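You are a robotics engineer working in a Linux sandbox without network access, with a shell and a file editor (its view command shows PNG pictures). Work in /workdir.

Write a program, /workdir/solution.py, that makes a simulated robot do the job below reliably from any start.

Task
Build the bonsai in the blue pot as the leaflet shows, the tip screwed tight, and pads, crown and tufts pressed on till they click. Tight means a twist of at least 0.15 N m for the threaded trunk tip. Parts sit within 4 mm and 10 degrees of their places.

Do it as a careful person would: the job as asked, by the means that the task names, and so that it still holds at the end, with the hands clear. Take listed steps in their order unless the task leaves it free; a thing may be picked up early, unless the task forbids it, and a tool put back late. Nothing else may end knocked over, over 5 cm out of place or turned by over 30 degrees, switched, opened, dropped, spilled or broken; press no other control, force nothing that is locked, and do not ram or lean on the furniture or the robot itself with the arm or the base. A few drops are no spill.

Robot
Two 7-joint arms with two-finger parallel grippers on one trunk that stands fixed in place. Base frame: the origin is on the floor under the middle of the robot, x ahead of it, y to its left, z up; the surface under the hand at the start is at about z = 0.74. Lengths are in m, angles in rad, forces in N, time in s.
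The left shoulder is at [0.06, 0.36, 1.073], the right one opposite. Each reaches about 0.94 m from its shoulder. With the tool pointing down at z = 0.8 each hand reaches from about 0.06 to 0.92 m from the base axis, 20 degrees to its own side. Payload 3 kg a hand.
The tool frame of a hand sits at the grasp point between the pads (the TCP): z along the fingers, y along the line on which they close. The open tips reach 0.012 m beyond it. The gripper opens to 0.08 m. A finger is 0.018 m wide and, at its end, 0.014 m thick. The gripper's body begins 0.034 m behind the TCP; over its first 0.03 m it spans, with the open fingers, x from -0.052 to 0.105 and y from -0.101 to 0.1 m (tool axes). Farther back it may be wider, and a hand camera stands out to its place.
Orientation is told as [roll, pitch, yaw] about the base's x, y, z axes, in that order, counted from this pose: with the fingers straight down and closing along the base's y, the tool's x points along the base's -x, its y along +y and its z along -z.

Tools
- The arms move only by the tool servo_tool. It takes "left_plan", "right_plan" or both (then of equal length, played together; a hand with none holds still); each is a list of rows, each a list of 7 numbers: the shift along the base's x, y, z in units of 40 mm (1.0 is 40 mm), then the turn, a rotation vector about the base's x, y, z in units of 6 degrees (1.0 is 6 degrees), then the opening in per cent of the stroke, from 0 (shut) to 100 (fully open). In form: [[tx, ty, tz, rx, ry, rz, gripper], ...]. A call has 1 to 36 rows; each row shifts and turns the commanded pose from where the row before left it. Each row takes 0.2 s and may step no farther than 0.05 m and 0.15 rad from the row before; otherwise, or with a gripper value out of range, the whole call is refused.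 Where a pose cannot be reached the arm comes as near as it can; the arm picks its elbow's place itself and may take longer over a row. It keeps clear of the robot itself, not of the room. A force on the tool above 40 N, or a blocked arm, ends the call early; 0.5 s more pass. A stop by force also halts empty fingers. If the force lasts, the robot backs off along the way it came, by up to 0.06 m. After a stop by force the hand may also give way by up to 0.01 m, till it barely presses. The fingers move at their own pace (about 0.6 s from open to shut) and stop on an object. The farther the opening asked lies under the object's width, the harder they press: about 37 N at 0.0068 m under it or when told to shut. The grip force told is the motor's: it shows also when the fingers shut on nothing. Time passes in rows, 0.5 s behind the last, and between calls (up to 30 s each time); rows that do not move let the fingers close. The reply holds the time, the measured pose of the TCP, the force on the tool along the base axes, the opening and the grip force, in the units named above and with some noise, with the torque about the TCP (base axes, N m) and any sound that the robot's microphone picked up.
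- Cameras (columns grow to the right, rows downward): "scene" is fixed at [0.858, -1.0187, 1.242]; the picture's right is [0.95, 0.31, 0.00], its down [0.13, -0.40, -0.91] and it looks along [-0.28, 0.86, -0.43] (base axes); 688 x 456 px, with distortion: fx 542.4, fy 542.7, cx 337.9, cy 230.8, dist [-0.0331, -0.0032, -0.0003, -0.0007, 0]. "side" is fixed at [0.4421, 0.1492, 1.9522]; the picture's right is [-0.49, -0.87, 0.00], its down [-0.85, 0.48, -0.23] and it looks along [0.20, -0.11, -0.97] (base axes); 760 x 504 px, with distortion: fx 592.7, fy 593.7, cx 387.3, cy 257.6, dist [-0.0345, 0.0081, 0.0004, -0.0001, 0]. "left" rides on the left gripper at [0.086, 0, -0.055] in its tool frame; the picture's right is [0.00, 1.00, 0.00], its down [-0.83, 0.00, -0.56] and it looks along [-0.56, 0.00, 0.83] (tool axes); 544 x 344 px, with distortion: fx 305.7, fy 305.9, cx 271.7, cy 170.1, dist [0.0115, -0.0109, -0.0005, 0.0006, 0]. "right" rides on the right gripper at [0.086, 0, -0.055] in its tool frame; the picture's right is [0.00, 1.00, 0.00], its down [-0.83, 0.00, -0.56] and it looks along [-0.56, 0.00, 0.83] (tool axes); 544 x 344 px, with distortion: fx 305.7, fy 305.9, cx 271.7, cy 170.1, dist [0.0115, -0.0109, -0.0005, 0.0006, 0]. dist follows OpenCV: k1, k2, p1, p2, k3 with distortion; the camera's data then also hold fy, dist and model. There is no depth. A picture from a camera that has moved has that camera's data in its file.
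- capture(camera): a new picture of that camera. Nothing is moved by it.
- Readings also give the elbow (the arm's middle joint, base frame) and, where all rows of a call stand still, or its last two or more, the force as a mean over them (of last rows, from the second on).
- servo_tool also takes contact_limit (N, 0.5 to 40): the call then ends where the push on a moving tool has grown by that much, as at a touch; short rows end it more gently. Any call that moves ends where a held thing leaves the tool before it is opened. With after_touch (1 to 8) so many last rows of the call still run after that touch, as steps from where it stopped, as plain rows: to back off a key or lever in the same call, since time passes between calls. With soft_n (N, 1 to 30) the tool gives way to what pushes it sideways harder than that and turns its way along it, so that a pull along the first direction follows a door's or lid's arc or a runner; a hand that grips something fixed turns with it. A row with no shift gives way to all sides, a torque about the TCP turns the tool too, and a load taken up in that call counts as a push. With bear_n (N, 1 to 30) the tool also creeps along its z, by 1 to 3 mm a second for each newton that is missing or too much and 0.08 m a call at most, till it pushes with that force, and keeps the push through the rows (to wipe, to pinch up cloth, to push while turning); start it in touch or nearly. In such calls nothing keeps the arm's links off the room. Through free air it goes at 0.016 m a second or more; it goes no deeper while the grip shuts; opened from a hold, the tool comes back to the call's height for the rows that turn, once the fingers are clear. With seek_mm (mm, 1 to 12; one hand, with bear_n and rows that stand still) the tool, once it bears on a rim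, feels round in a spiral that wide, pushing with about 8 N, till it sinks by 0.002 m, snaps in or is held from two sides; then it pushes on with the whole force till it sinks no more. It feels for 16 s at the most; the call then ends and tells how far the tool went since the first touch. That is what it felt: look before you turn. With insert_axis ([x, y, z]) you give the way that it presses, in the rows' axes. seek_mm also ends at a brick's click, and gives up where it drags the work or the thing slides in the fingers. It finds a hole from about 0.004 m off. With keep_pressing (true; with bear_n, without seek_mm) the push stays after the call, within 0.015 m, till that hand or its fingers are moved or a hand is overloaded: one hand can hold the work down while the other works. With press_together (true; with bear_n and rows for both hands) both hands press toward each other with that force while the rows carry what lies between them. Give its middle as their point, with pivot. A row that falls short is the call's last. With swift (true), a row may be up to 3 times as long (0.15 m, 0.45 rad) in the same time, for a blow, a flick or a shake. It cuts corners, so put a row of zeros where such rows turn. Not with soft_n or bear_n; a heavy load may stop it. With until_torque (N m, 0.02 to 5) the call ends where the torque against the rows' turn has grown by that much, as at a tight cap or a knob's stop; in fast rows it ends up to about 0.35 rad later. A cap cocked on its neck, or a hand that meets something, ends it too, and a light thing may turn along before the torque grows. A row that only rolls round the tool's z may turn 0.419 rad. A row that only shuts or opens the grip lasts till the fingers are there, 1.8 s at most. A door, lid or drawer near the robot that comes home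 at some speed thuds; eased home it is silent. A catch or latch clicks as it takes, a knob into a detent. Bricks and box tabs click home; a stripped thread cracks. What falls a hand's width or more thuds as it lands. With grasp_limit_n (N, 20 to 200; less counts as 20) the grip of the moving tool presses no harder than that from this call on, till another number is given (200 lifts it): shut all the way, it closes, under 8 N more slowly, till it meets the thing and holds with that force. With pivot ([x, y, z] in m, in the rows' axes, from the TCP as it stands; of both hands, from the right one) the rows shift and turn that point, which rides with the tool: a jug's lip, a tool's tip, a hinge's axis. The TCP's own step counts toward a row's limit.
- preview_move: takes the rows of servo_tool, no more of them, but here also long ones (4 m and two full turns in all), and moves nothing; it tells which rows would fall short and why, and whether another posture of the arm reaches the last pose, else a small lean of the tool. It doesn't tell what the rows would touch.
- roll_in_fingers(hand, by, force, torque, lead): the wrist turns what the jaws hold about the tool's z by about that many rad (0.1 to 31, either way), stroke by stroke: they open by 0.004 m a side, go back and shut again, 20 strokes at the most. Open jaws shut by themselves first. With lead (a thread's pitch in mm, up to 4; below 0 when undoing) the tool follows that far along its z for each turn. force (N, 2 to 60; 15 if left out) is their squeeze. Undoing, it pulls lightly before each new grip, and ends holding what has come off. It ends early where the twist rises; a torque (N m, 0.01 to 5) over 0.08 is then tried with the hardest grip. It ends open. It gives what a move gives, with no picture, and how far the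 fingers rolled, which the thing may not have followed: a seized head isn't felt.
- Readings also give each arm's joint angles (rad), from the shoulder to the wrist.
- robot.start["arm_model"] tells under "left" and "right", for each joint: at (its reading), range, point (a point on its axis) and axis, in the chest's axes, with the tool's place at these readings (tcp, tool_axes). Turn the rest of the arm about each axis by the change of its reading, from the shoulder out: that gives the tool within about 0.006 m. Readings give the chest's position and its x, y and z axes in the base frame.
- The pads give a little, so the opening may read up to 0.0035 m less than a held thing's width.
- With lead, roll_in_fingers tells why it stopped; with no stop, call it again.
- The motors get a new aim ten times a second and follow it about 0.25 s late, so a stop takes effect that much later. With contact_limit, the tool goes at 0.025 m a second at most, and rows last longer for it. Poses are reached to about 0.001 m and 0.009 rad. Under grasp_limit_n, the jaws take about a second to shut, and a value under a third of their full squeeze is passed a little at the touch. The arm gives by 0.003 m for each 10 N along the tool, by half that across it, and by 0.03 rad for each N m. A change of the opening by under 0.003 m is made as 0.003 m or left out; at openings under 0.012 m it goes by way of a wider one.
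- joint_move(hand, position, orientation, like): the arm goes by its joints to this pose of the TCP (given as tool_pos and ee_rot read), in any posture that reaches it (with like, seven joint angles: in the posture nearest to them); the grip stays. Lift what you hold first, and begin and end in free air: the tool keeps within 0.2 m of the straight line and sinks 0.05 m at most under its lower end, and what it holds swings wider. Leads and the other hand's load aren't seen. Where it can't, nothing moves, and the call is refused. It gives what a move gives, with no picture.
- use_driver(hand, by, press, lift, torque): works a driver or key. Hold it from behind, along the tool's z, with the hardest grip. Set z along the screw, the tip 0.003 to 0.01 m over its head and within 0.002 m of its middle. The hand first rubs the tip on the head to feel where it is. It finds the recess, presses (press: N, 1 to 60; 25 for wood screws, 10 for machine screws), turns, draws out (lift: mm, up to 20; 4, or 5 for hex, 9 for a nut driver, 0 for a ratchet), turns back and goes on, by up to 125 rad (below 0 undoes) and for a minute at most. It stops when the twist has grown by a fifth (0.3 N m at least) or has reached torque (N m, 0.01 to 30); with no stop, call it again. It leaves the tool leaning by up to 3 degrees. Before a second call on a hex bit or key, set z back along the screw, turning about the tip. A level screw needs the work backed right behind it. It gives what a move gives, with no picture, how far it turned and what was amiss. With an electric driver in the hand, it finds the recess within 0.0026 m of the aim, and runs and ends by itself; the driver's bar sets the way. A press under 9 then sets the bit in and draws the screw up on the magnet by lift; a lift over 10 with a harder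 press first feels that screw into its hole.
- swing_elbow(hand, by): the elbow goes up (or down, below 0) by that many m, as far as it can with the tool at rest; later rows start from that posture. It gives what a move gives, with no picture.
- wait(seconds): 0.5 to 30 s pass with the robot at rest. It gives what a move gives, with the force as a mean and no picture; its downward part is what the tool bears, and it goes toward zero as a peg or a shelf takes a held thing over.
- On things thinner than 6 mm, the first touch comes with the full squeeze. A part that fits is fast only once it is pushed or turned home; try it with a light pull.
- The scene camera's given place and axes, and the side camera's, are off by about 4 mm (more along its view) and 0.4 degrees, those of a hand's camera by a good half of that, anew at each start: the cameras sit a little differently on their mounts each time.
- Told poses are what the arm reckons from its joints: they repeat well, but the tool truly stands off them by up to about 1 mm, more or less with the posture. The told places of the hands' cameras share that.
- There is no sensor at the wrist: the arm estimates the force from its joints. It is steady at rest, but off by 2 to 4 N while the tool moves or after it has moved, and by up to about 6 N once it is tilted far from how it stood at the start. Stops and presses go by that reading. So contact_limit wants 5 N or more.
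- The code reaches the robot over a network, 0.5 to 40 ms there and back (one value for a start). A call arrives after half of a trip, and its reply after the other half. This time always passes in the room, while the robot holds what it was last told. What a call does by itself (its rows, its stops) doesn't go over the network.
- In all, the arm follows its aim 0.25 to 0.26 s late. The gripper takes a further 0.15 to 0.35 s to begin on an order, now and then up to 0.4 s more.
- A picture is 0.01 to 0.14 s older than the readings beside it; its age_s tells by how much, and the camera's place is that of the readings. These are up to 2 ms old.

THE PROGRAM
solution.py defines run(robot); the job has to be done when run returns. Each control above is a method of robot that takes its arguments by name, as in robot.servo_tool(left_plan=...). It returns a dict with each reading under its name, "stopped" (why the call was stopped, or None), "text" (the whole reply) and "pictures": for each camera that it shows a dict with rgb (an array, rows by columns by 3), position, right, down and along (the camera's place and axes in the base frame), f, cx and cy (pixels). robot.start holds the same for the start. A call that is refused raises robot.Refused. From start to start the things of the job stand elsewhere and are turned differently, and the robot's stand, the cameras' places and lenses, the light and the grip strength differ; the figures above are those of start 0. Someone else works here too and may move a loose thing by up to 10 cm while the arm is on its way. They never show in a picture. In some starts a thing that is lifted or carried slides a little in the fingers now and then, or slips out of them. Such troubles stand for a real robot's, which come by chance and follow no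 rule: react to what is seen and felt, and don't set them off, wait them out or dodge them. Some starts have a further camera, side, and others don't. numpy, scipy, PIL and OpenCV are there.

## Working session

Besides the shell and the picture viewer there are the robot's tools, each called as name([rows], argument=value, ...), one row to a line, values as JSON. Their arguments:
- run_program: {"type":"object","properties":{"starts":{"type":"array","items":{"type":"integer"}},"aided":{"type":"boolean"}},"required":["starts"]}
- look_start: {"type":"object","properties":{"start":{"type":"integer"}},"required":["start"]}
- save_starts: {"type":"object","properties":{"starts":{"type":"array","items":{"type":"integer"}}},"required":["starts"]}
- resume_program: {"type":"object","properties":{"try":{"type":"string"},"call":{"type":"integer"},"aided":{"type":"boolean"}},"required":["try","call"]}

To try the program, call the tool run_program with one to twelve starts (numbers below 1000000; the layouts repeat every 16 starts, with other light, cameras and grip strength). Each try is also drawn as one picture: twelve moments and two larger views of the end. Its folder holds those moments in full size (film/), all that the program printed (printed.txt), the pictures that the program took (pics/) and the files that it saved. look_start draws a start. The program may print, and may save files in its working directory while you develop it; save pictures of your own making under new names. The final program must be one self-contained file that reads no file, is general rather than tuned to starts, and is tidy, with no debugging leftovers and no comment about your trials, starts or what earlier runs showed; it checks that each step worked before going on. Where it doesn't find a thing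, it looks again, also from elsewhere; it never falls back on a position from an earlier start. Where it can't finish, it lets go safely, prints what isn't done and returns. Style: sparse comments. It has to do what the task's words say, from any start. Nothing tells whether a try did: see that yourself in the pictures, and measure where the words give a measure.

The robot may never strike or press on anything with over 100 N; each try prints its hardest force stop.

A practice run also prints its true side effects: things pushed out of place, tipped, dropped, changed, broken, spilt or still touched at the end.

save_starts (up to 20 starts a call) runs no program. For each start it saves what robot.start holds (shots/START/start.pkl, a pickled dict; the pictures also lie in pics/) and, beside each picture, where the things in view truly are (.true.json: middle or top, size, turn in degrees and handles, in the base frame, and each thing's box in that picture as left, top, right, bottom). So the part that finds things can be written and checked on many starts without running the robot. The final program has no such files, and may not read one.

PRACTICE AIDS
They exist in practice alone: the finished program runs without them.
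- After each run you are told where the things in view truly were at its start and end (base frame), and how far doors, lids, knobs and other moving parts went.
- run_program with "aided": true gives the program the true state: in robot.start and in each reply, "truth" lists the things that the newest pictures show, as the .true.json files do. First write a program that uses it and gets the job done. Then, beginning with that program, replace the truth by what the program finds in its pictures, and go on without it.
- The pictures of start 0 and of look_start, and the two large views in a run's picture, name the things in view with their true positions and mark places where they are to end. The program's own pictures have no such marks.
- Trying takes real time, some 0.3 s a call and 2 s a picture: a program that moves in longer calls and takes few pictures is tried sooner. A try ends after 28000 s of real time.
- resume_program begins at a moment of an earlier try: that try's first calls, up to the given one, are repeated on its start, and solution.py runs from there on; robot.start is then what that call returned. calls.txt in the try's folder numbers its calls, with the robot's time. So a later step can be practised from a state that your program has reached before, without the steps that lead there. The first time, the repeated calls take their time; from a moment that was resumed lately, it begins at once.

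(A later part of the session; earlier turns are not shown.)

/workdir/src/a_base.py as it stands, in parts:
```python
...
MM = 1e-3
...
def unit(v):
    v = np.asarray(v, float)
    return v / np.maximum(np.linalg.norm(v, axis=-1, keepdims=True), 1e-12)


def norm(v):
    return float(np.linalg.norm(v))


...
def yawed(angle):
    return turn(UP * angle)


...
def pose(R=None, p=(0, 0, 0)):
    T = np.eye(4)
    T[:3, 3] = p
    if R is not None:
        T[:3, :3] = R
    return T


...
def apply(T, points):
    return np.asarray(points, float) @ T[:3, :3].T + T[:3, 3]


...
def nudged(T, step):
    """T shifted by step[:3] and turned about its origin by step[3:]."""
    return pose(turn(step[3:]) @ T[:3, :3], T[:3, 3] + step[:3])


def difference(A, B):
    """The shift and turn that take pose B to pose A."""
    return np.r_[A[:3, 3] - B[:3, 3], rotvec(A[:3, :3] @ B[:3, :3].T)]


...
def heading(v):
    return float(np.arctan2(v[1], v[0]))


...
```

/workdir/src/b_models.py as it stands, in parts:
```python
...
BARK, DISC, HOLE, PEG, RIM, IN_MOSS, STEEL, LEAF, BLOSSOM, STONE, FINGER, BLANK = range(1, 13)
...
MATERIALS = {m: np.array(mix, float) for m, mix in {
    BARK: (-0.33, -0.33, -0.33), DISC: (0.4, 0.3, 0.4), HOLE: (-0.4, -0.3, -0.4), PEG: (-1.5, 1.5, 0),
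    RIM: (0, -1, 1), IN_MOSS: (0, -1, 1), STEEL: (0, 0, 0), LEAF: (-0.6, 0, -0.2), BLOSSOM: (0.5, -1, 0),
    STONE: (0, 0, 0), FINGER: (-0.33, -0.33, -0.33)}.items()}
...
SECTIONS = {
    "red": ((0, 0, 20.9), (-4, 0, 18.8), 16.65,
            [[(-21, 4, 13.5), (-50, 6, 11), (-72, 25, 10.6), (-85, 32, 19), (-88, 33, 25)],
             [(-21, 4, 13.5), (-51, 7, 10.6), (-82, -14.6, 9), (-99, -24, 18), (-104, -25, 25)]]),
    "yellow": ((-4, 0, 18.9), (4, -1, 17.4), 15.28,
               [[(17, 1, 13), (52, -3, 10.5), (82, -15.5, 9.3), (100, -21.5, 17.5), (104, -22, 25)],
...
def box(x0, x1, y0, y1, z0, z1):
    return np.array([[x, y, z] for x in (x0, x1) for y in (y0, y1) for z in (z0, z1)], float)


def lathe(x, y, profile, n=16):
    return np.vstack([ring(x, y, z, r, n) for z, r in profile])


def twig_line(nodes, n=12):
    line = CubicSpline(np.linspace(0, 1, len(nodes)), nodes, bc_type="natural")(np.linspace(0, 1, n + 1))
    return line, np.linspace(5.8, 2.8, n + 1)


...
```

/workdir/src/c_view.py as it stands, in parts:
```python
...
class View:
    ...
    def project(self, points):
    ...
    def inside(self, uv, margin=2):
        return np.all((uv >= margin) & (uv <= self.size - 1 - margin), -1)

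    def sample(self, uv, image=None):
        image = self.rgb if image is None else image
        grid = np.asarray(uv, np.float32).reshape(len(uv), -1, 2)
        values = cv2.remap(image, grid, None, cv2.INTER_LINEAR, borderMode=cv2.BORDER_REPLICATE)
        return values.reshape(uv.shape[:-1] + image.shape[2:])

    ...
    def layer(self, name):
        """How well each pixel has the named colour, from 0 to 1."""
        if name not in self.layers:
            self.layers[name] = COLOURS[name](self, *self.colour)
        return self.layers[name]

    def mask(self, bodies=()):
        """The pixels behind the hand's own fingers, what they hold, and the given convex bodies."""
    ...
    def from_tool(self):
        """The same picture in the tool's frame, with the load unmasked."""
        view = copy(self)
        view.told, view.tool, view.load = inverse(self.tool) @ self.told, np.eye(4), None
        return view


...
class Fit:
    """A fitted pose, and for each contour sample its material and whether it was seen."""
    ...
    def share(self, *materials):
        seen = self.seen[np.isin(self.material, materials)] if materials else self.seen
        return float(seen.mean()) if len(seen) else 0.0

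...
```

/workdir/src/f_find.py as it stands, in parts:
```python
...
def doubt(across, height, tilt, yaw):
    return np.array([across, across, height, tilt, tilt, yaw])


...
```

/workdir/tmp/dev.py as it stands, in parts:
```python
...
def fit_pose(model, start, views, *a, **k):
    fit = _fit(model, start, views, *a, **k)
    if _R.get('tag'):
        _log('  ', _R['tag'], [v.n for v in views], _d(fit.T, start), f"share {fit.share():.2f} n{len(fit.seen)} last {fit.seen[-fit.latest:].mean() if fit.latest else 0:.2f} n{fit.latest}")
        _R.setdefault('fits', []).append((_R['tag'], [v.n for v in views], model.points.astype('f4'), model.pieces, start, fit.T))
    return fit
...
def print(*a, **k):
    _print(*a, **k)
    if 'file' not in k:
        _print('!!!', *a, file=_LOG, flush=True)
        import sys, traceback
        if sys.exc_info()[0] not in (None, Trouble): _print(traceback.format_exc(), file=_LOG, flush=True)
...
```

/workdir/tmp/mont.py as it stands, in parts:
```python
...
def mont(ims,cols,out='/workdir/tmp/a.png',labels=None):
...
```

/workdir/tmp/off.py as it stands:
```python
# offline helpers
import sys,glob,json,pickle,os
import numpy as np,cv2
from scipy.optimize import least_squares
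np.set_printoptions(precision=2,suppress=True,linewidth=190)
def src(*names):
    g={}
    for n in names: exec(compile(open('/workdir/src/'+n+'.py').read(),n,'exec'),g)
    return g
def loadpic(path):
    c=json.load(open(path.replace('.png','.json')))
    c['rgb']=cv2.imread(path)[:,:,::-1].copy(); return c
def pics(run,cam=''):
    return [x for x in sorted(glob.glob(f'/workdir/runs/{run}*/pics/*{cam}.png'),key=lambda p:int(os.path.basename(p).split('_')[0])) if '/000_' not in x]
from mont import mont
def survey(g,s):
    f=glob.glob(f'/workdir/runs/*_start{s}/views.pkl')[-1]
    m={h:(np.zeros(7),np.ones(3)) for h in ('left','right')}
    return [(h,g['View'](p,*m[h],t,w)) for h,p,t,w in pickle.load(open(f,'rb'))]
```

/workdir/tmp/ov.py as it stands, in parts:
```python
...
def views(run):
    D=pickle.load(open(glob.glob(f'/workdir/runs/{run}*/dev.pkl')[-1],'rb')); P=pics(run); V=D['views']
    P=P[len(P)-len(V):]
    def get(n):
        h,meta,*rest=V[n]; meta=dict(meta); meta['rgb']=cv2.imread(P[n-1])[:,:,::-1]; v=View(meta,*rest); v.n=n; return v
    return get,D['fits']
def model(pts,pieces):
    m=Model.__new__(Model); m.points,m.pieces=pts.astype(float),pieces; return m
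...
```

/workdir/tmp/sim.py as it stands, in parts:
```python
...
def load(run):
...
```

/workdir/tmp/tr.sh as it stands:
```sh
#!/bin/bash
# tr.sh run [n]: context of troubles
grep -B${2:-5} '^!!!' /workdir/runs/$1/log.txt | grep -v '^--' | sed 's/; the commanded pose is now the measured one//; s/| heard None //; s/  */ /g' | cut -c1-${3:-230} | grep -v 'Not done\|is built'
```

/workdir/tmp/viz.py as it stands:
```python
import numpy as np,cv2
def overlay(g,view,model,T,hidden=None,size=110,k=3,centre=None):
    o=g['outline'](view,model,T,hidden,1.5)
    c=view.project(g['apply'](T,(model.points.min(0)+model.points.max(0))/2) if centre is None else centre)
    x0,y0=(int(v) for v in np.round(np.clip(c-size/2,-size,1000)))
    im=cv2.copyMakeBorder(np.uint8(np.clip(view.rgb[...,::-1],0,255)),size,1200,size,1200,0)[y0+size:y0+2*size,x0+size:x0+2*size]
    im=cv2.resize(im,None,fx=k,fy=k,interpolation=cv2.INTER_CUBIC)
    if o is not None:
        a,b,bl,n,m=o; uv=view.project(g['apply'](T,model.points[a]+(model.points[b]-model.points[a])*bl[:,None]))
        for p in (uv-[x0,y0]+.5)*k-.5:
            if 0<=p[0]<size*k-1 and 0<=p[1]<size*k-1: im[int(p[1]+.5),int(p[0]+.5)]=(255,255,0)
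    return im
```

View /workdir/tmp/a.png

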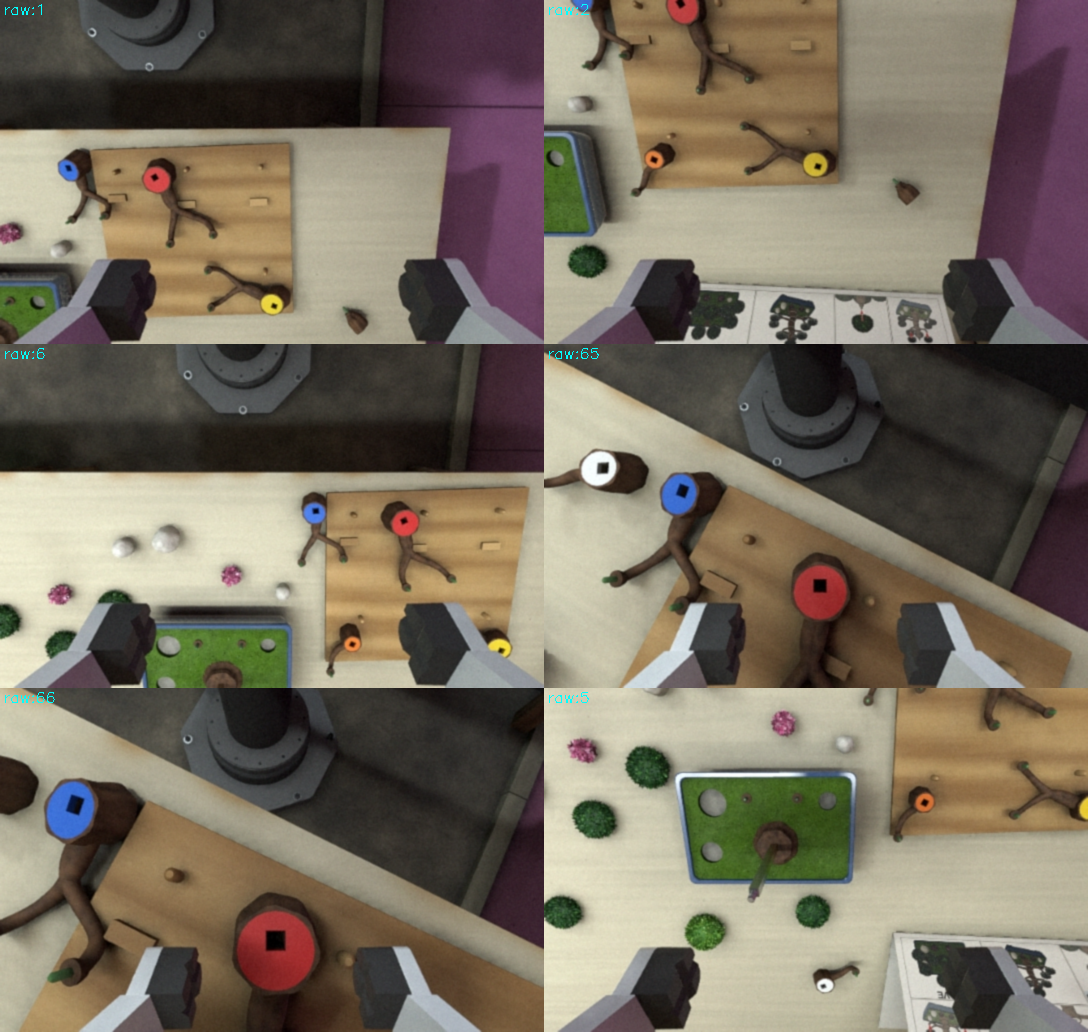

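```bash
cd /workdir/tmp && cat > q50.py <<'E'
from ov import *
ims=[];lab=[]
for run in sys.argv[1:]:
    get,fits=views(run)
    d,_=pickle.load(open(glob.glob(f'/workdir/runs/{run}*/bench.pkl')[-1],'rb'))
    D=pickle.load(open(glob.glob(f'/workdir/runs/{run}*/dev.pkl')[-1],'rb'))
    mounts={D['views'][n][0]:D['views'][n][2] for n in D['views']}
    b=d['board']; 
    if b is None: print(run,'none'); continue
    c=b.mean(0); e=[b[1]-b[0],b[2]-b[1]]; e.sort(key=lambda v:-abs(v[0])); ex=unit(e[0])*np.sign(e[0][0]); ey=np.array([-ex[1],ex[0]])
    print(run,c*1e3,[norm(x)*1e3 for x in e],np.degrees(heading(ex)),d['floor'])
    u,w=np.mgrid[-150:150:0.8,-150:150:0.8]*1e-3
    P=np.dstack([c+u[...,None]*ex+w[...,None]*ey,np.full(u.shape,d['floor']+0.009)])
    vs=[get(n) for n in range(1,13)]
    for v in vs: v.mount=mounts[D['views'][v.n][0]]
    v=max(vs,key=lambda v:(v.inside(v.project(P))*(1-v.sample(v.project(P),np.float32(v.mask())))).mean())
    ims.append(np.uint8(v.sample(v.project(P))[...,::-1])); lab.append(run+' '+str(v.n))
mont(ims,3,labels=lab)
E
python3 q50.py 034_start80 034_start82 034_start84 034_start85 034_start86 034_start87 034_start88 034_start95 033_start71
```

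```text
034_start80 [666.25 255.  ] [257.4999928474426, 270.00001072883606] 0.0 0.7408139867780814
034_start82 [618.75 257.5 ] [257.5000524520874, 270.00001072883606] 0.0 0.7407320913029313
034_start84 [670.   353.75] [254.99999523162842, 267.49998331069946] 0.0 0.7418456981484689
034_start85 [510.76 273.43] [259.5924437046051, 270.1839208602905] 2.290615432124992 0.7395832787151149
034_start86 [618.75 401.25] [257.5000524520874, 267.50001311302185] 0.0 0.7409025721133917
034_start87 [500.93 336.19] [259.7293555736542, 271.758109331131] 2.1211012632009623 0.7399955477232645
034_start88 [518.75 305.  ] [257.500022649765, 270.00004053115845] 0.0 0.740369771793999
034_start95 [527.36 312.33] [259.0636909008026, 271.63276076316833] 1.7098166499580942 0.7392947311166546Traceback (most recent call last):
  File "/workdir/tmp/q50.py", line 4, in <module>
    get,fits=views(run)
             ~~~~~^^^^^
  File "/workdir/tmp/ov.py", line 6, in views
    D=pickle.load(open(glob.glob(f'/workdir/runs/{run}*/dev.pkl')[-1],'rb')); P=pics(run); V=D['views']
                       ~~~~~~~~~~~~~~~~~~~~~~~~~~~~~~~~~~~~~~~~~~^^^^
IndexError: list index out of range
```

View /workdir/tmp/a.png

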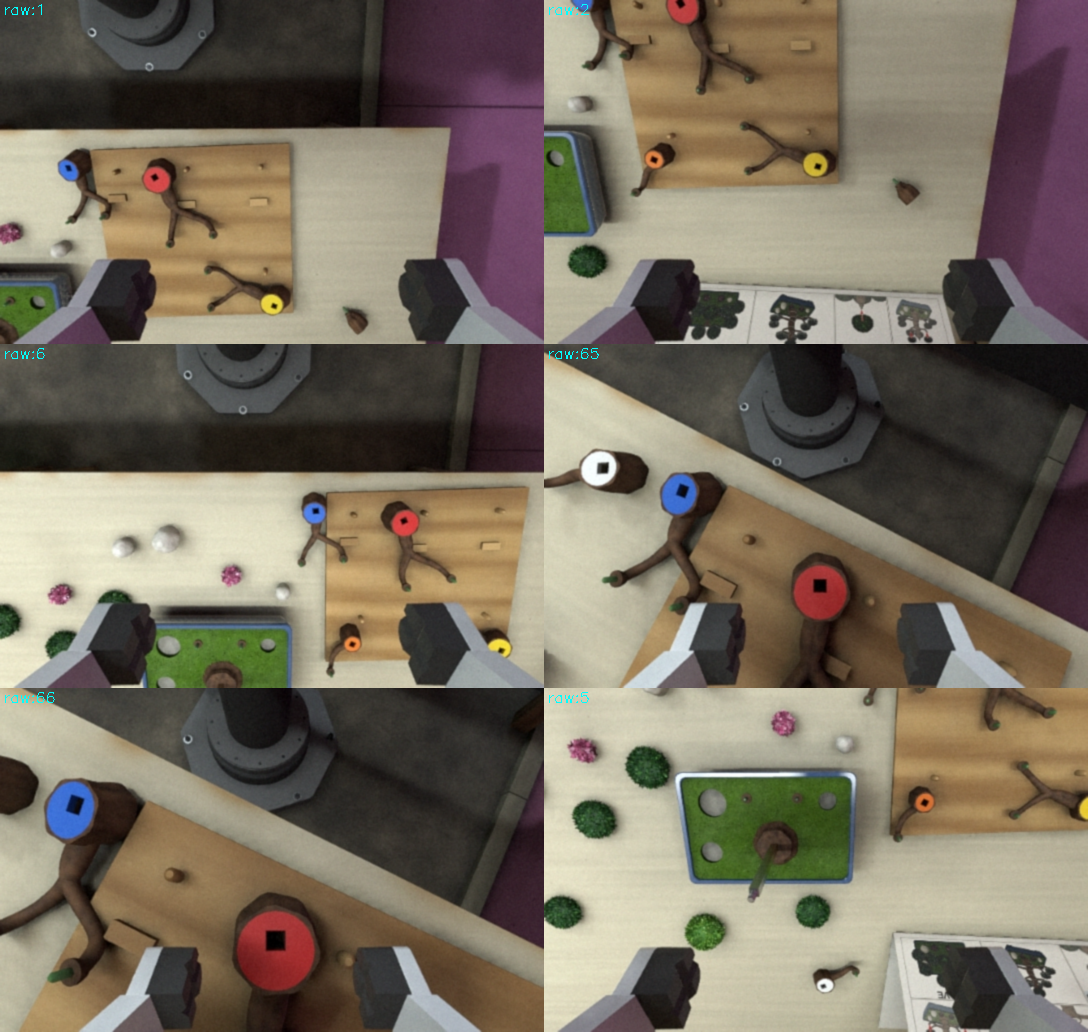

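```bash
cd /workdir/tmp && python3 q50.py 034_start80 034_start82 034_start84 034_start85 034_start87 034_start95 >/dev/null
```

```text
(no output)
```

View /workdir/tmp/a.png

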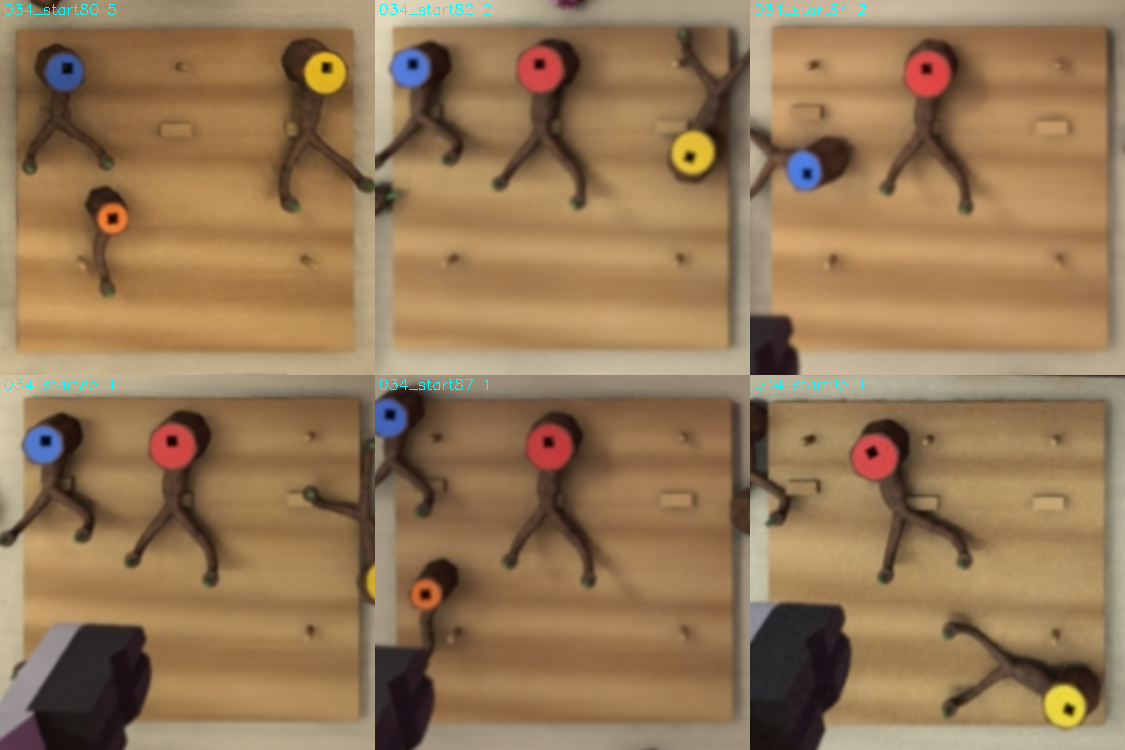

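```bash
cd /workdir/tmp && cat > q51.py <<'E'
from ov import *
from viz import overlay
PEGS=[(-98,-99),(-98,-4),(-98,96),(57,-85),(57,96)]
BLOCKS=[(-61,-105),(-49,-10),(-49,90)]
ims=[];lab=[]
def mk(h,hb):
    p=[(STONE,lathe(x,y,[(0,3),(h,3)])) for x,y in PEGS]+[(STONE,box(x-5,x+5,y-12,y+12,0,hb)) for x,y in BLOCKS]
    return p
for run,ns in (('034_start95',(65,66,6)),('034_start84',(1,2,6))):
    get,fits=views(run)
    d,_=pickle.load(open(glob.glob(f'/workdir/runs/{run}*/bench.pkl')[-1],'rb'))
    D=pickle.load(open(glob.glob(f'/workdir/runs/{run}*/dev.pkl')[-1],'rb'))
    mounts={D['views'][n][0]:D['views'][n][2] for n in D['views']}
    b=d['board']; c=b.mean(0); e=[b[1]-b[0],b[2]-b[1]]; e.sort(key=lambda v:-abs(v[0])); ex=unit(e[0])*np.sign(e[0][0])
    T=pose(yawed(heading(ex)),[*c,d['floor']+0.009])
    for n in ns:
        v=get(n); v.mount=mounts[D['views'][n][0]]
        k=3
        im=cv2.resize(np.uint8(v.rgb[...,::-1]),None,fx=k,fy=k,interpolation=cv2.INTER_CUBIC)
        for m,pts in mk(10,5)+[(0,box(-129,129,-135,135,0,0))]:
            uv=(v.project(apply(T,pts*MM))+.5)*k-.5
            cv2.polylines(im,[np.int32(cv2.convexHull(np.float32(uv)))],True,(255,255,0),1)
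        cx,cy=np.int32(v.project(apply(T,[-.07,-.05,0]))*k)
        x0=max(0,min(cx-350,im.shape[1]-700)); y0=max(0,min(cy-200,im.shape[0]-400))
        ims.append(im[y0:y0+400,x0:x0+700]); lab.append(f'{run} {n}')
mont(ims,2,labels=lab)
E
python3 q51.py
```

```text
(no output)
```

View /workdir/tmp/a.png

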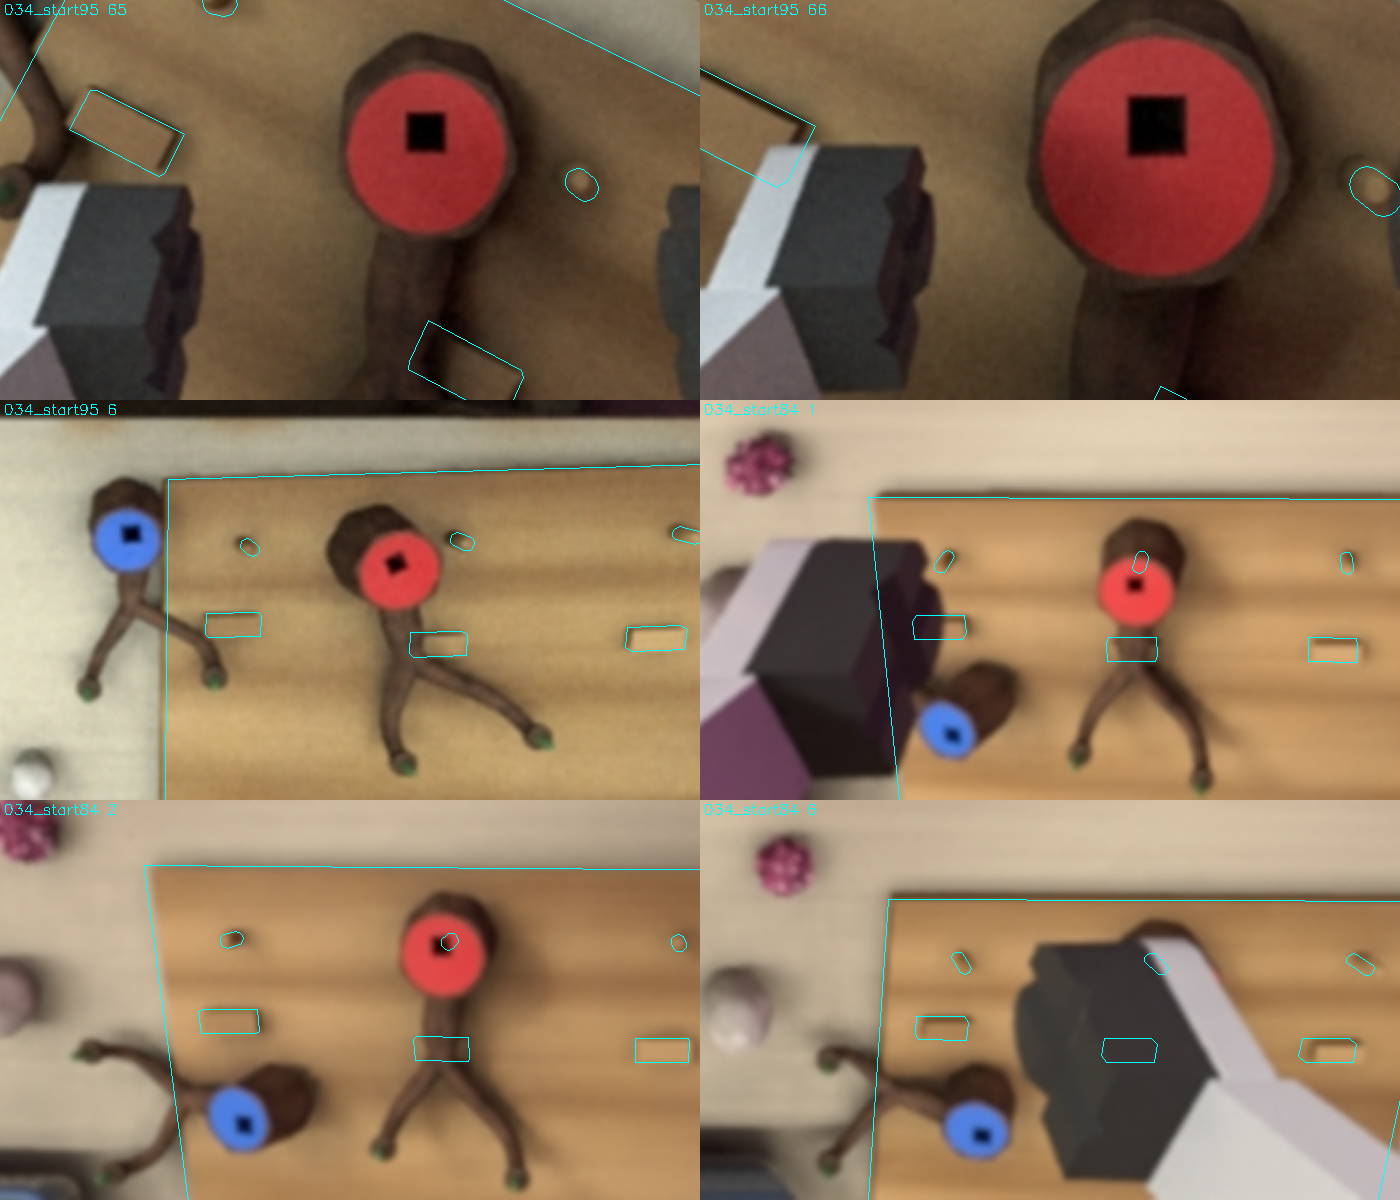

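```bash
cd /workdir/tmp && cat > q52.py <<'E'
from ov import *
import re
for run in sys.argv[1:]:
    get,fits=views(run)
    log=open(f'/workdir/runs/{run}/log.txt').read().split('\n')
    name={}; cur=None
    for l in log:
        m=re.search(r'== \d+ (.*)',l)
        if m: cur=m.group(1)
        m=re.search(r'built \[([\d, ]+)\]',l)
        if m: name[int(m.group(1).split(',')[-1])]=cur
    out={}
    pot=None
    for tag,ns,pts,pieces,start,T in fits:
        if tag!='built': continue
        nm=name[ns[-1]]
        if 'section' not in nm: continue
        if 'pad' in nm and len(ns)<2: continue
        sec=nm.split()[-2]
        vs=[get(n) for n in ns]; m=model(pts,pieces)
        r=[fit_pose(m,nudged(start,np.r_[0,0,0,0,0,a]),vs,doubt(0.0007,0.0007,0.006,0.03),(6,4,3,2)) for a in np.radians([-5,-2.5,0,2.5,5])]
        b=max(r,key=Fit.share)
        out.setdefault(sec,[]).append(f"{'P' if 'pad' in nm else 'c'}{np.degrees(difference(b.T,start)[5]):.1f}({b.share():.2f}|{np.degrees(difference(T,start)[5]):.1f})")
    print(run,'; '.join(k+' '+' '.join(v) for k,v in out.items()))
E
python3 q52.py 034_start80 034_start82 034_start85 034_start86 034_start87 034_start88
```

```text
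034_start80 red c0.4(0.39|0.3) P6.8(0.38|-2.5) P0.6(0.51|0.4); yellow c-0.1(0.65|-0.1) P0.0(0.68|0.1) P-0.0(0.86|-0.0); blue c0.7(0.72|0.8) P0.4(0.43|0.4) P-0.0(0.87|0.3); white c0.5(0.79|0.3) P-0.1(0.48|0.2); orange c-0.3(0.90|-0.3) P-0.8(0.52|-0.4)
034_start82 red c0.3(0.36|0.7) P0.3(0.38|0.2) P0.4(0.56|0.2); yellow c-0.1(0.47|-0.0) P-0.2(0.67|-0.2) P-0.3(0.74|-0.0); blue c0.3(0.79|0.2) P0.3(0.55|0.1) P0.4(0.95|0.3); white c4.9(0.69|0.3) P-0.4(0.58|-0.2); orange c0.2(0.85|0.3) P0.5(0.51|0.1)
034_start85 red c-0.1(0.49|-0.2) P1.1(0.45|1.1) P0.3(0.36|0.2); yellow c3.8(0.66|-1.8) P3.5(0.59|-0.9) P3.7(0.62|-0.7) P3.9(0.84|3.7); blue c0.2(0.63|0.2) P0.2(0.40|0.1) P-0.1(0.93|0.0); white c0.5(0.97|0.5) P0.8(0.44|0.8); orange c0.1(0.97|-0.0) P-0.6(0.57|-0.1)
034_start86 red c0.2(0.68|0.2) P0.1(0.48|0.1) P-0.2(0.79|-0.2); yellow c3.9(0.46|-1.6) P-0.4(0.62|-0.4) P-3.4(0.57|-3.3); blue c3.4(0.71|3.3) P2.5(0.63|2.5) P2.5(0.72|2.3); white c0.1(0.86|0.0) P-0.3(0.87|0.2); orange c-0.3(0.93|-0.2) P1.5(0.56|0.7)
034_start87 red c0.3(0.43|0.4) P0.3(0.44|0.2) P0.2(0.58|0.1); yellow c-0.5(0.50|0.4) P-0.2(0.53|-0.2) P0.1(0.69|-0.0); blue c-0.1(0.86|-0.0) P0.3(0.46|0.2) P0.2(0.86|0.2); white c0.0(0.64|0.1) P-0.3(0.85|0.0); orange c-0.0(0.94|-0.1) P-0.6(0.87|-0.3)
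034_start88 red c7.0(0.52|0.6) P0.1(0.52|0.1) P-0.2(0.64|-0.2); yellow c0.1(0.77|0.2) P-0.2(0.80|-0.2) P-0.2(0.60|-0.5); blue c1.9(0.75|1.8) P1.9(0.58|1.9) P0.7(0.91|0.9); white c0.1(0.90|0.0) P-0.4(0.66|0.1); orange c-0.7(0.78|-0.7) P-0.0(0.38|-0.0)
```

```bash
cd /workdir && for d in runs/*; do n=$(cat $d/log.txt $d/printed.txt 2>/dev/null | grep -c "left the tool\|slipped"); m=$(wc -l < $d/calls.txt); echo -n "$(basename $d):$m:$n "; done; echo; grep -h -B3 "left the tool" runs/034_start80/log.txt runs/034_start86/log.txt | cut -c1-200 | grep -v "part \[" ; tmp/tr.sh 034_start84 8 200 | head -60
```

```text
002_start0:2:0 003_start0:19:0 004_start0:66:0 005_start0:75:0 006_start0:16:0 007_start6:76:0 008_start0:34:0 009_start0:41:0 010_start0:55:0 011_start0:64:0 012_start0:16:0 013_start0:34:0 014_start0:52:0 015_start0:77:0 016_start0:20:0 017_start32:24:0 017_start33:24:0 017_start34:24:0 017_start35:24:0 017_start36:24:0 017_start37::0 017_start38:24:0 017_start39:24:0 018_start0:226:0 019_start0:255:0 020_start7:304:0 021_start3:498:0 021_start7:699:0 022_start49:44:0 022_start50:43:0 022_start52:43:0 022_start53:43:0 022_start54:43:0 022_start56:44:0 022_start57:44:0 022_start58:44:0 022_start59:43:0 022_start60:43:0 022_start61:43:0 022_start62:44:0 023_start63:43:0 024_start1:399:0 025_start1:366:0 026_start1:384:0 027_start1:398:0 028_start1:421:0 029_start1:569:0 030_start64:709:0 030_start67:610:0 030_start69:293:0 030_start71:400:0 030_start75:623:0 030_start79:353:0 031_start71::0 032_start71:59:0 033_start71:55:0 034_start80:816:3 034_start82:646:0 034_start84:461:0 034_start85:718:0 034_start86:724:2 034_start87:659:0 034_start88:644:0 034_start95:408:0 
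[249|47|c125] plan red left cost 1.22 lean -28 w 41 at [0. 0. 5.] drop 0 from [874.3 213.4 759.8] z[0.16, -0.34, -0.93] h-75.2 to [547.1 521.8 759.2] z[0.46, -0.08, -0.88] h-10.0
[270|47|c138]     left stopped: stopped in row 5 (left hand): the held thing left the tool; the commanded pose is now the measured one | heard None F [-1.3, -0.5, -1.2] w 0.0 z 0.8017 []
--
[627|126|c349] plan red left cost 1.63 lean -41 w 41 at [0. 0. 5.] drop 39 from [556.7 525.8 759.9] z[-0.62, 0.4, -0.67] h150.8 to [703.7 -42.3 816.1] z[-0.1, -0.65, -0.75] h-98.7
[645|127|c361]     left stopped: stopped in row 5 (left hand): the held thing left the tool; the commanded pose is now the measured one | heard None F [-0.7, 2.2, -0.8] w 0.0009 z 0.7998 []
--
[731|139|c416] plan yellow left cost 1.86 lean -41 w 38 at [ 0.  0. 11.] drop 7 from [563.5 352.  771.2] z[0.6, -0.26, -0.76] h-23.6 to [704.9 -41.3 846.6] z[-0.31, -0.58, -0.75] h-118.2
[746|140|c428]     left stopped: stopped in row 6 (left hand): the held thing left the tool; the commanded pose is now the measured one | heard None F [-3.9, 0.5, -1.6] w 0.0 z 0.8122 []
--
[1070|143|c576] plan pad right cost 0.99 lean 22 w 52 at [0.  0.  7.5] drop 0 from [ 498.  -350.3  756.9] z[-0.07, 0.37, -0.93] h-80.0 to [708.  143.8 946.4] z[0.13, 0.35, -0.93] h-110.0
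[1086|143|c587]     right stopped: stopped in row 6 (right hand): the held thing left the tool; the commanded pose is now the measured one | heard None F [-0.1, 3.1, -1.2] w 0.0385 z 0.7972 []
--
[1158|152|c637]   took pad w 0.0486 grip 36.3
[1158|152|c638]     right stopped: stopped in row 13 (right hand): the held thing left the tool; the commanded pose is now the measured one | heard thud F [0.0, 2.2, -2.5] w 0.0 z 0.9224 []
[560|136|c333] lowered to 11.4 (asked -3) off [ 3.4 -3.4 11.4]mm [ 0.1 0. -0. ]deg F [-1.8, 1.9, 0.7] w 0.032
[563|136|c337] lowered to 11.1 (asked -3) off [ 5.2 -1.4 11.1]mm [-0.2 -0.1 0. ]deg F [-0.3, 2.7, 1.0] w 0.032
[567|136|c342] lowered to 10.8 (asked -3) off [ 5. 1.6 10.8]mm [-0.2 -0.1 0. ]deg F [-0.6, 2.0, 0.4] w 0.032
[570|136|c345] lowered to 10.2 (asked -3) off [ 3.4 3.4 10.2]mm [0.4 0. 0. ]deg F [-1.7, 1.4, 1.7] w 0.032
[573|136|c349] lowered to 9.3 (asked -3) off [1.6 3.9 9.3]mm [-0.2 0.1 0. ]deg F [-2.1, 1.2, 0.7] w 0.032
[578|136|c354] lowered to 10.0 (asked -3) off [-0.9 5. 10. ]mm [-0.2 0.1 0. ]deg F [-0.1, 0.9, 0.2] w 0.032
[581|136|c357] lowered to 9.7 (asked -3) off [-2.8 3.3 9.7]mm [ 0.2 -0.4 -0. ]deg F [0.9, 0.0, -0.2] w 0.0317
[584|136|c360] lowered to 9.8 (asked -3) off [-4.8 1.7 9.8]mm [0.2 0.4 0.1]deg F [1.4, 0.6, -0.5] w 0.0317
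!!! large rock: the large rock did not find its hollow
[611|139|c370] elbow 3 left [0.2, -0.41, -0.31, 2.4, -0.14, 1.52, -0.03] [0.2, -0.4, -0.31, 2.4, -0.14, 1.52, -0.03]
[628|139|c385] elbow 3 left [0.05, -0.92, -0.41, 2.76, -0.33, 1.27, -0.1] [-0.21, -0.86, -0.18, 2.77, -0.15, 1.22, -0.28]
[640|146|c397] pot [715.9 91.4 742. ] z[-0.0, -0.0, 1.0] h-109.9 mounts [array([-1.9, 1.3, 1.7, 0.9, 5. , -4.1, -2.8]), array([-0.2, 0.3, 2.9, -2.2, -3.4, -1.1, -1.6])]
[640|146|c397] loose 19 [('crown', 633, -220, 0), ('pad', 665, -338, 0), ('pad', 543, -358, 0), ('pad', 793, -423, 0), ('pad', 555, -53, 0), ('pad', 833, -110, 0), ('pad', 910, -230, 0), ('pad', 725, 
[640|151|c397] >> make_room 
[640|160|c397] == 0 large rock
!!! large rock: no large rock was found
[666|160|c401] elbow 3 right [-0.22, -0.86, -0.18, 2.77, -0.14, 1.22, -0.29] [-0.22, -0.85, -0.18, 2.77, -0.14, 1.23, -0.29]
[685|160|c417] elbow 3 left [-0.18, -0.86, -0.21, 2.77, -0.17, 1.22, -0.26] [-0.18, -0.86, -0.21, 2.77, -0.17, 1.22, -0.26]
[697|167|c429] pot [715.8 91.8 742.2] z[-0.01, -0.0, 1.0] h-109.9 mounts [array([-1.9, 1.3, 1.7, 0.9, 5. , -4.1, -2.8]), array([-0.2, 0.3, 2.9, -2.2, -3.4, -1.1, -1.6])]
[697|167|c429] loose 19 [('crown', 630, -220, 0), ('pad', 665, -338, 0), ('pad', 555, -53, 0), ('pad', 793, -423, 0), ('pad', 543, -358, 0), ('pad', 725, -130, 0), ('pad', 833, -110, 0), ('pad', 913, 
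[697|172|c429] >> make_room 
[697|180|c429] == 0 large rock
!!! large rock: no large rock was found
[723|181|c433] elbow 3 right [-0.18, -0.86, -0.21, 2.77, -0.17, 1.23, -0.27] [-0.18, -0.86, -0.21, 2.77, -0.17, 1.23, -0.26]
[754|188|c459] pot [716.1 91.8 742. ] z[-0.01, -0.0, 1.0] h-109.8 mounts [array([-1.9, 1.3, 1.7, 0.9, 5. , -4.1, -2.8]), array([-0.2, 0.3, 2.9, -2.2, -3.4, -1.1, -1.6])]
[754|188|c459] loose 19 [('crown', 633, -220, 0), ('pad', 665, -338, 0), ('pad', 543, -358, 0), ('pad', 793, -423, 0), ('pad', 555, -53, 0), ('pad', 833, -110, 0), ('pad', 913, -230, 0), ('pad', 725, 
[754|193|c459] >> make_room 
[754|202|c459] == 0 large rock
!!! large rock: no large rock was foundbash: runs/017_start37/calls.txt: No such file or directory
bash: runs/031_start71/calls.txt: No such file or directory
```

```bash
cd /workdir/tmp && cat > q53.py <<'E'
from ov import *
import re
mixes={'old':(-.33,-.33,-.33),'a':(0.4,-1.2,-0.1),'b':(0.8,-1.5,-0.2),'c':(0.15,-0.9,-0.2)}
def bark_yaw(name,start,vs):
    spine=np.vstack([twig_line(n)[0][4:] for n in SECTIONS[name][3]])*MM
    ys=np.radians(np.arange(-5,5.1,0.5))
    pts=np.array([apply(start@pose(yawed(a)),spine) for a in ys]); sc=0
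    for v in vs:
        uv=v.project(pts); seen=v.inside(uv)*(1-v.sample(uv,np.float32(v.mask())))
        sc=sc+(seen.min(0)*v.sample(uv,cv2.GaussianBlur(v.layer('bark'),(0,0),2))).mean(1)
    return np.degrees(ys[sc.argmax()]),sc.max()/len(vs)
tot={k:[] for k in mixes}
for run in sys.argv[1:]:
    get,fits=views(run)
    log=open(f'/workdir/runs/{run}/log.txt').read().split('\n')
    name={}; cur=None
    for l in log:
        m=re.search(r'== \d+ (.*)',l)
        if m: cur=m.group(1)
        m=re.search(r'built \[([\d, ]+)\]',l)
        if m: name[int(m.group(1).split(',')[-1])]=cur
    out={}
    for tag,ns,pts,pieces,start,T in fits:
        if tag!='built': continue
        nm=name[ns[-1]]
        if 'section' not in nm: continue
        if 'pad' in nm and len(ns)<2: continue
        sec=nm.split()[-2]
        vs=[get(n) for n in ns]; m=model(pts,pieces); s=''
        for k,mix in mixes.items():
            MATERIALS[BARK][:]=mix
            r=[fit_pose(m,nudged(start,np.r_[0,0,0,0,0,a]),vs,doubt(0.0007,0.0007,0.006,0.03),(6,4,3,2)) for a in np.radians([-3,0,3])]
            b=max(r,key=Fit.share); tot[k].append(b.share(BARK))
            if k in('a',): s+=f"{np.degrees(difference(b.T,start)[5]):.1f}({b.share():.2f})"
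        y,sc=bark_yaw(sec,start,vs)
        out.setdefault(sec,[]).append(f"{'P' if 'pad' in nm else 'c'}{s}{y:.1f}")
    print(run,'; '.join(k+' '+' '.join(v) for k,v in out.items()))
print({k:(np.mean(v).round(2),np.percentile(v,10).round(2)) for k,v in tot.items()})
E
python3 q53.py 034_start80 034_start82 034_start85 034_start86 034_start88
```

```text
034_start80 red c0.4(0.67)0.0 P0.9(0.48)-1.5 P0.6(0.77)-1.0; yellow c-0.2(0.91)0.0 P0.1(0.91)0.0 P-0.1(0.97)-1.0; blue c0.8(0.93)2.0 P0.2(0.62)2.5 P0.3(0.98)-1.5; white c0.3(0.95)3.5 P-0.2(0.92)-1.5; orange c-0.3(0.97)-0.5 P-0.3(0.88)5.0
034_start82 red c0.5(0.62)0.5 P0.1(0.69)0.5 P0.1(0.86)-1.0; yellow c-0.1(0.82)0.0 P-0.3(0.94)-1.0 P-0.1(0.90)-1.0; blue c0.1(0.89)1.0 P0.3(0.76)1.0 P0.4(0.99)-1.5; white c-0.1(0.97)-3.0 P-0.6(0.98)-1.5; orange c0.3(0.98)5.0 P0.6(0.91)5.0
034_start85 red c-0.1(0.79)1.0 P1.3(0.70)1.0 P0.1(0.54)-1.0; yellow c3.8(0.92)3.0 P3.6(0.93)4.5 P3.8(0.96)4.5 P3.8(0.97)3.0; blue c0.3(0.86)1.0 P0.1(0.86)-2.0 P-0.1(0.98)-1.0; white c0.5(0.98)0.5 P0.3(0.48)2.0; orange c0.1(0.98)-1.0 P-0.5(0.87)0.0
034_start86 red c0.1(0.89)0.0 P0.1(0.83)-0.5 P-0.1(0.88)-0.5; yellow c-1.6(0.95)-1.5 P-0.4(0.88)1.0 P-3.4(0.80)-4.5; blue c3.2(0.91)4.5 P2.6(0.84)1.0 P2.5(0.87)3.5; white c0.1(0.92)-0.5 P0.2(0.94)-2.0; orange c-0.3(0.97)2.0 P0.9(0.95)5.0
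034_start88 red c0.1(0.74)0.0 P-0.0(0.78)0.0 P-0.2(0.88)-1.0; yellow c0.1(0.97)0.0 P-0.3(0.98)-1.0 P-0.2(0.88)-1.5; blue c1.8(0.94)2.0 P1.9(0.79)-0.5 P0.8(0.98)-1.0; white c0.1(0.99)-1.0 P0.1(0.96)-3.5; orange c-0.6(0.95)5.0 P0.6(0.97)5.0
{'old': (np.float64(0.56), np.float64(0.27)), 'a': (np.float64(0.86), np.float64(0.7)), 'b': (np.float64(0.91), np.float64(0.76)), 'c': (np.float64(0.8), np.float64(0.58))}
```

```bash
cd /workdir/tmp && cat > q54.py <<'E'
from ov import *
mixes={'old':(-.33,-.33,-.33),'a':(0.4,-1.2,-0.1),'ab':(0.6,-1.35,-0.15),'b':(0.8,-1.5,-0.2)}
R={}
rng=np.random.default_rng(0)
for run in sys.argv[1:]:
    get,fits=views(run)
    for tag,ns,pts,pieces,start,T in fits:
        if tag=='pot' and rng.random()<0.8: continue
        if not any(m==BARK for m,_ in pieces): continue
        vs=[get(n) for n in ns]; m=model(pts,pieces)
        if tag=='held': vs=[v.from_tool() for v in vs]; sp=np.array([0.003, 0.001, 0.003, 0.02, 0.08, 0.02])
        else: sp={'part':doubt(0.004, 0.003, 0.06, 0.1),'pot':doubt(0.0015, 0.0004, 0.001, 0.015),'built':doubt(0.0007,0.0007,0.006,0.03)}[tag]
        for k,mix in mixes.items():
            MATERIALS[BARK][:]=mix
            f=fit_pose(m,T,vs,sp,(4,3,2)); w=fit_pose(m,nudged(T,np.r_[0.025,0.02,0,0,0,0.5]),vs,sp,(8,5,3,2))
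            d=difference(f.T,T)
            R.setdefault((tag,k),[]).append((f.share(),w.share(),norm(d[:3])*1e3,np.degrees(norm(d[3:]))))
for k,v in sorted(R.items()):
    v=np.array(v); print(k,len(v),'true mean/p5',v[:,0].mean().round(2),np.percentile(v[:,0],5).round(2),'wrong mean/p95',v[:,1].mean().round(2),np.percentile(v[:,1],95).round(2),'d',np.percentile(v[:,2:],[50,95],axis=0).ravel())
E
python3 q54.py 034_start80 034_start82 034_start85 034_start86 034_start88
```

```text
('built', 'a') 123 true mean/p5 0.83 0.41 wrong mean/p95 0.17 0.37 d [0.17 0.11 0.47 0.29]
('built', 'ab') 123 true mean/p5 0.84 0.43 wrong mean/p95 0.17 0.39 d [0.17 0.11 0.5  0.3 ]
('built', 'b') 123 true mean/p5 0.86 0.53 wrong mean/p95 0.17 0.39 d [0.18 0.11 0.51 0.3 ]
('built', 'old') 123 true mean/p5 0.61 0.23 wrong mean/p95 0.16 0.33 d [0.12 0.07 0.3  0.2 ]
('held', 'a') 62 true mean/p5 0.89 0.64 wrong mean/p95 0.16 0.35 d [0.11 0.15 0.57 1.46]
('held', 'ab') 62 true mean/p5 0.89 0.63 wrong mean/p95 0.16 0.34 d [0.1  0.16 0.58 1.47]
('held', 'b') 62 true mean/p5 0.89 0.62 wrong mean/p95 0.16 0.35 d [0.1  0.13 0.59 1.48]
('held', 'old') 62 true mean/p5 0.86 0.62 wrong mean/p95 0.15 0.34 d [0.09 0.13 0.56 1.51]
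('part', 'a') 77 true mean/p5 0.9 0.7 wrong mean/p95 0.09 0.18 d [0.07 0.07 0.74 2.13]
('part', 'ab') 77 true mean/p5 0.9 0.72 wrong mean/p95 0.09 0.16 d [0.07 0.08 0.77 1.99]
('part', 'b') 77 true mean/p5 0.9 0.74 wrong mean/p95 0.09 0.16 d [0.08 0.09 0.83 1.83]
('part', 'old') 77 true mean/p5 0.9 0.72 wrong mean/p95 0.09 0.17 d [0.05 0.06 0.73 1.94]
('pot', 'a') 63 true mean/p5 0.74 0.61 wrong mean/p95 0.11 0.17 d [0.14 0.04 0.35 0.1 ]
('pot', 'ab') 63 true mean/p5 0.75 0.62 wrong mean/p95 0.11 0.16 d [0.14 0.04 0.35 0.11]
('pot', 'b') 63 true mean/p5 0.75 0.61 wrong mean/p95 0.11 0.17 d [0.15 0.04 0.36 0.11]
('pot', 'old') 63 true mean/p5 0.65 0.49 wrong mean/p95 0.11 0.17 d [0.13 0.03 0.32 0.08]
```

```bash
cd /workdir && sed -n 360,372p runs/034_start84/calls.txt | cut -c1-200; grep -n "plan large\|took large\|held \[" runs/034_start84/log.txt | cut -c1-250; grep -A6 'did not find its' runs/034_start84/log.txt | cut -c1-250|tail -7; grep "lowered" runs/034_start84/log.txt | awk '{print $4}' | tr '\n' ' '
```

```text
360 583.6 s servo_tool
361 584.3 s servo_tool
362 587.4 s servo_tool
363 597.8 s servo_tool
364 598.9 s servo_tool
365 600.0 s servo_tool
366 604.0 s servo_tool
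367 608.5 s servo_tool
368 609.4 s swing_elbow
369 610.2 s swing_elbow
370 611.0 s swing_elbow
371 611.0 s capture
372 613.0 s servo_tool
45:[437|133|c237] plan large rock left cost 0.58 lean -8 w 36 at [0.  0.  7.5] drop 0 from [599.8 148.4 768.3] z[0.14, -0.03, -0.99] h-10.6 to [662.3  41.  805.1] z[-0.13, -0.04, -0.99] h-164.3
49:[478|134|c253]    held [69] [1.3 0.6 0. ]mm [ 0.  -0.2 -0. ]deg share 0.94 n85 last 0.94 n85
50:[480|134|c254]   took large rock w 0.0326 grip 23.3
52:[493|136|c260]    held [70] [-2.3 -0.6  0.8]mm [-0.3 -0.8 -0. ]deg share 0.86 n84 last 0.86 n84
54:[496|136|c263]    held [71] [ 2.7  0.6 -2.6]mm [-0.1  0.7 -0. ]deg share 0.86 n74 last 0.86 n74
!!! large rock: the large rock did not find its hollow
[611|139|c370]     elbow 3 left [0.2, -0.41, -0.31, 2.4, -0.14, 1.52, -0.03] [0.2, -0.4, -0.31, 2.4, -0.14, 1.52, -0.03]
[628|139|c385]     elbow 3 left [0.05, -0.92, -0.41, 2.76, -0.33, 1.27, -0.1] [-0.21, -0.86, -0.18, 2.77, -0.15, 1.22, -0.28]
[640|146|c397] pot [715.9  91.4 742. ] z[-0.0, -0.0, 1.0] h-109.9 mounts [array([-1.9,  1.3,  1.7,  0.9,  5. , -4.1, -2.8]), array([-0.2,  0.3,  2.9, -2.2, -3.4, -1.1, -1.6])]
[640|146|c397] loose 19 [('crown', 633, -220, 0), ('pad', 665, -338, 0), ('pad', 543, -358, 0), ('pad', 793, -423, 0), ('pad', 555, -53, 0), ('pad', 833, -110, 0), ('pad', 910, -230, 0), ('pad', 725, -130, 0), ('pad', 540, -140, 0), ('tuft', 520, 15,
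[640|151|c397] >> make_room 
[640|160|c397] == 0 large rock
8.8 7.6 10.0 9.5 8.4 4.9 8.3 10.5 10.4 10.1 8.8 8.5 8.3 5.5 5.8 11.0 11.4 11.4 11.1 10.8 10.2 9.3 10.0 9.7 9.8 
```

```bash
cd /workdir/tmp && cat sim.py | head -70
```

```text
# dry run of the planning logic on recorded benches
from off import *
import time
g=src('a_base','b_models','c_view','d_arm','e_hand','f_find','g_bench','h_plan','i_job'); globals().update(g)
RUNS={0:'019_start0',3:'021_start3',7:'021_start7',15:'023_start63',**{s%16:f'022_start{s}' for s in (49,50,52,53,54,56,57,58,59,60,61,62)},69:'030_start69',71:'030_start71',79:'030_start79'}
def load(run):
    d,start=pickle.load(open(glob.glob(f'/workdir/runs/{run}*/bench.pkl')[-1],'rb'))
    start['pictures']=pickle.load(open('/workdir/shots/0/start.pkl','rb'))['pictures']
    class R: pass
    R.start=start; B=Dry(R); b=B.bench; b.__dict__.update(d); b.loose=[Part(*p) for p in d['loose'] if not(p[0]=='tuft' and p[1][1,3]>.55)]
    for p in b.loose:
        if p.kind=='tip': p.T=grounded('tip',p.T,b.floor_at(p.T[:2,3]))
    b.map_obstacles(); B.pot_home=b.pot
    return B
class Dry(Builder):
    def take(s,part,plan):
        plan.hand.part=part; plan.hand.hold=plan.hold.T; s.bench.loose.remove(part); s.last=plan; return True
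    def set_down(s,hand,goal):
        p=hand.part; s.out.append(f'[{p.kind} {(p.T[:2,3]*1e3).round()}->{(goal[:2,3]*1e3).round()} {s.last.cost:.1f}]'); p.T=goal; s.bench.loose.append(p); hand.part=None
    def take_stock(s): pass
    def shift_pot(s,goal):
        b=s.bench; sw=b.swept(goal); b.reserved=np.vstack([b.reserved,sw])
        for _ in range(8):
            if not any(map(s.move_aside,b.in_way(sw))): break
        if b.in_way(sw): s.out.append('[POT BLOCKED]'); return
        d=difference(goal,b.pot); s.out.append(f'[POT {(d[:2]*1e3).round()} {np.degrees(d[5]):.0f}]'); b.pot=goal
if __name__=='__main__':
  for L in map(int,sys.argv[1:]):
    t=time.time(); B=load(RUNS[L]); B.out=[]
    B.place_pot(); B.out.append(f'({time.time()-t:.0f}s)'); B.make_room(); B.out.append(f'({time.time()-t:.0f}s)')
    for s in B.steps:
        try: p=B.fetch(s); B.out.append(f'{s.kind[:3]}{p.hand.name[0].upper()}{p.cost:.1f}')
        except Trouble as e: B.out.append(f'FAIL {e}')
        B.bench.built.append(s)
    print(L,f'{time.time()-t:.0f}s',' '.join(B.out),flush=True)
```

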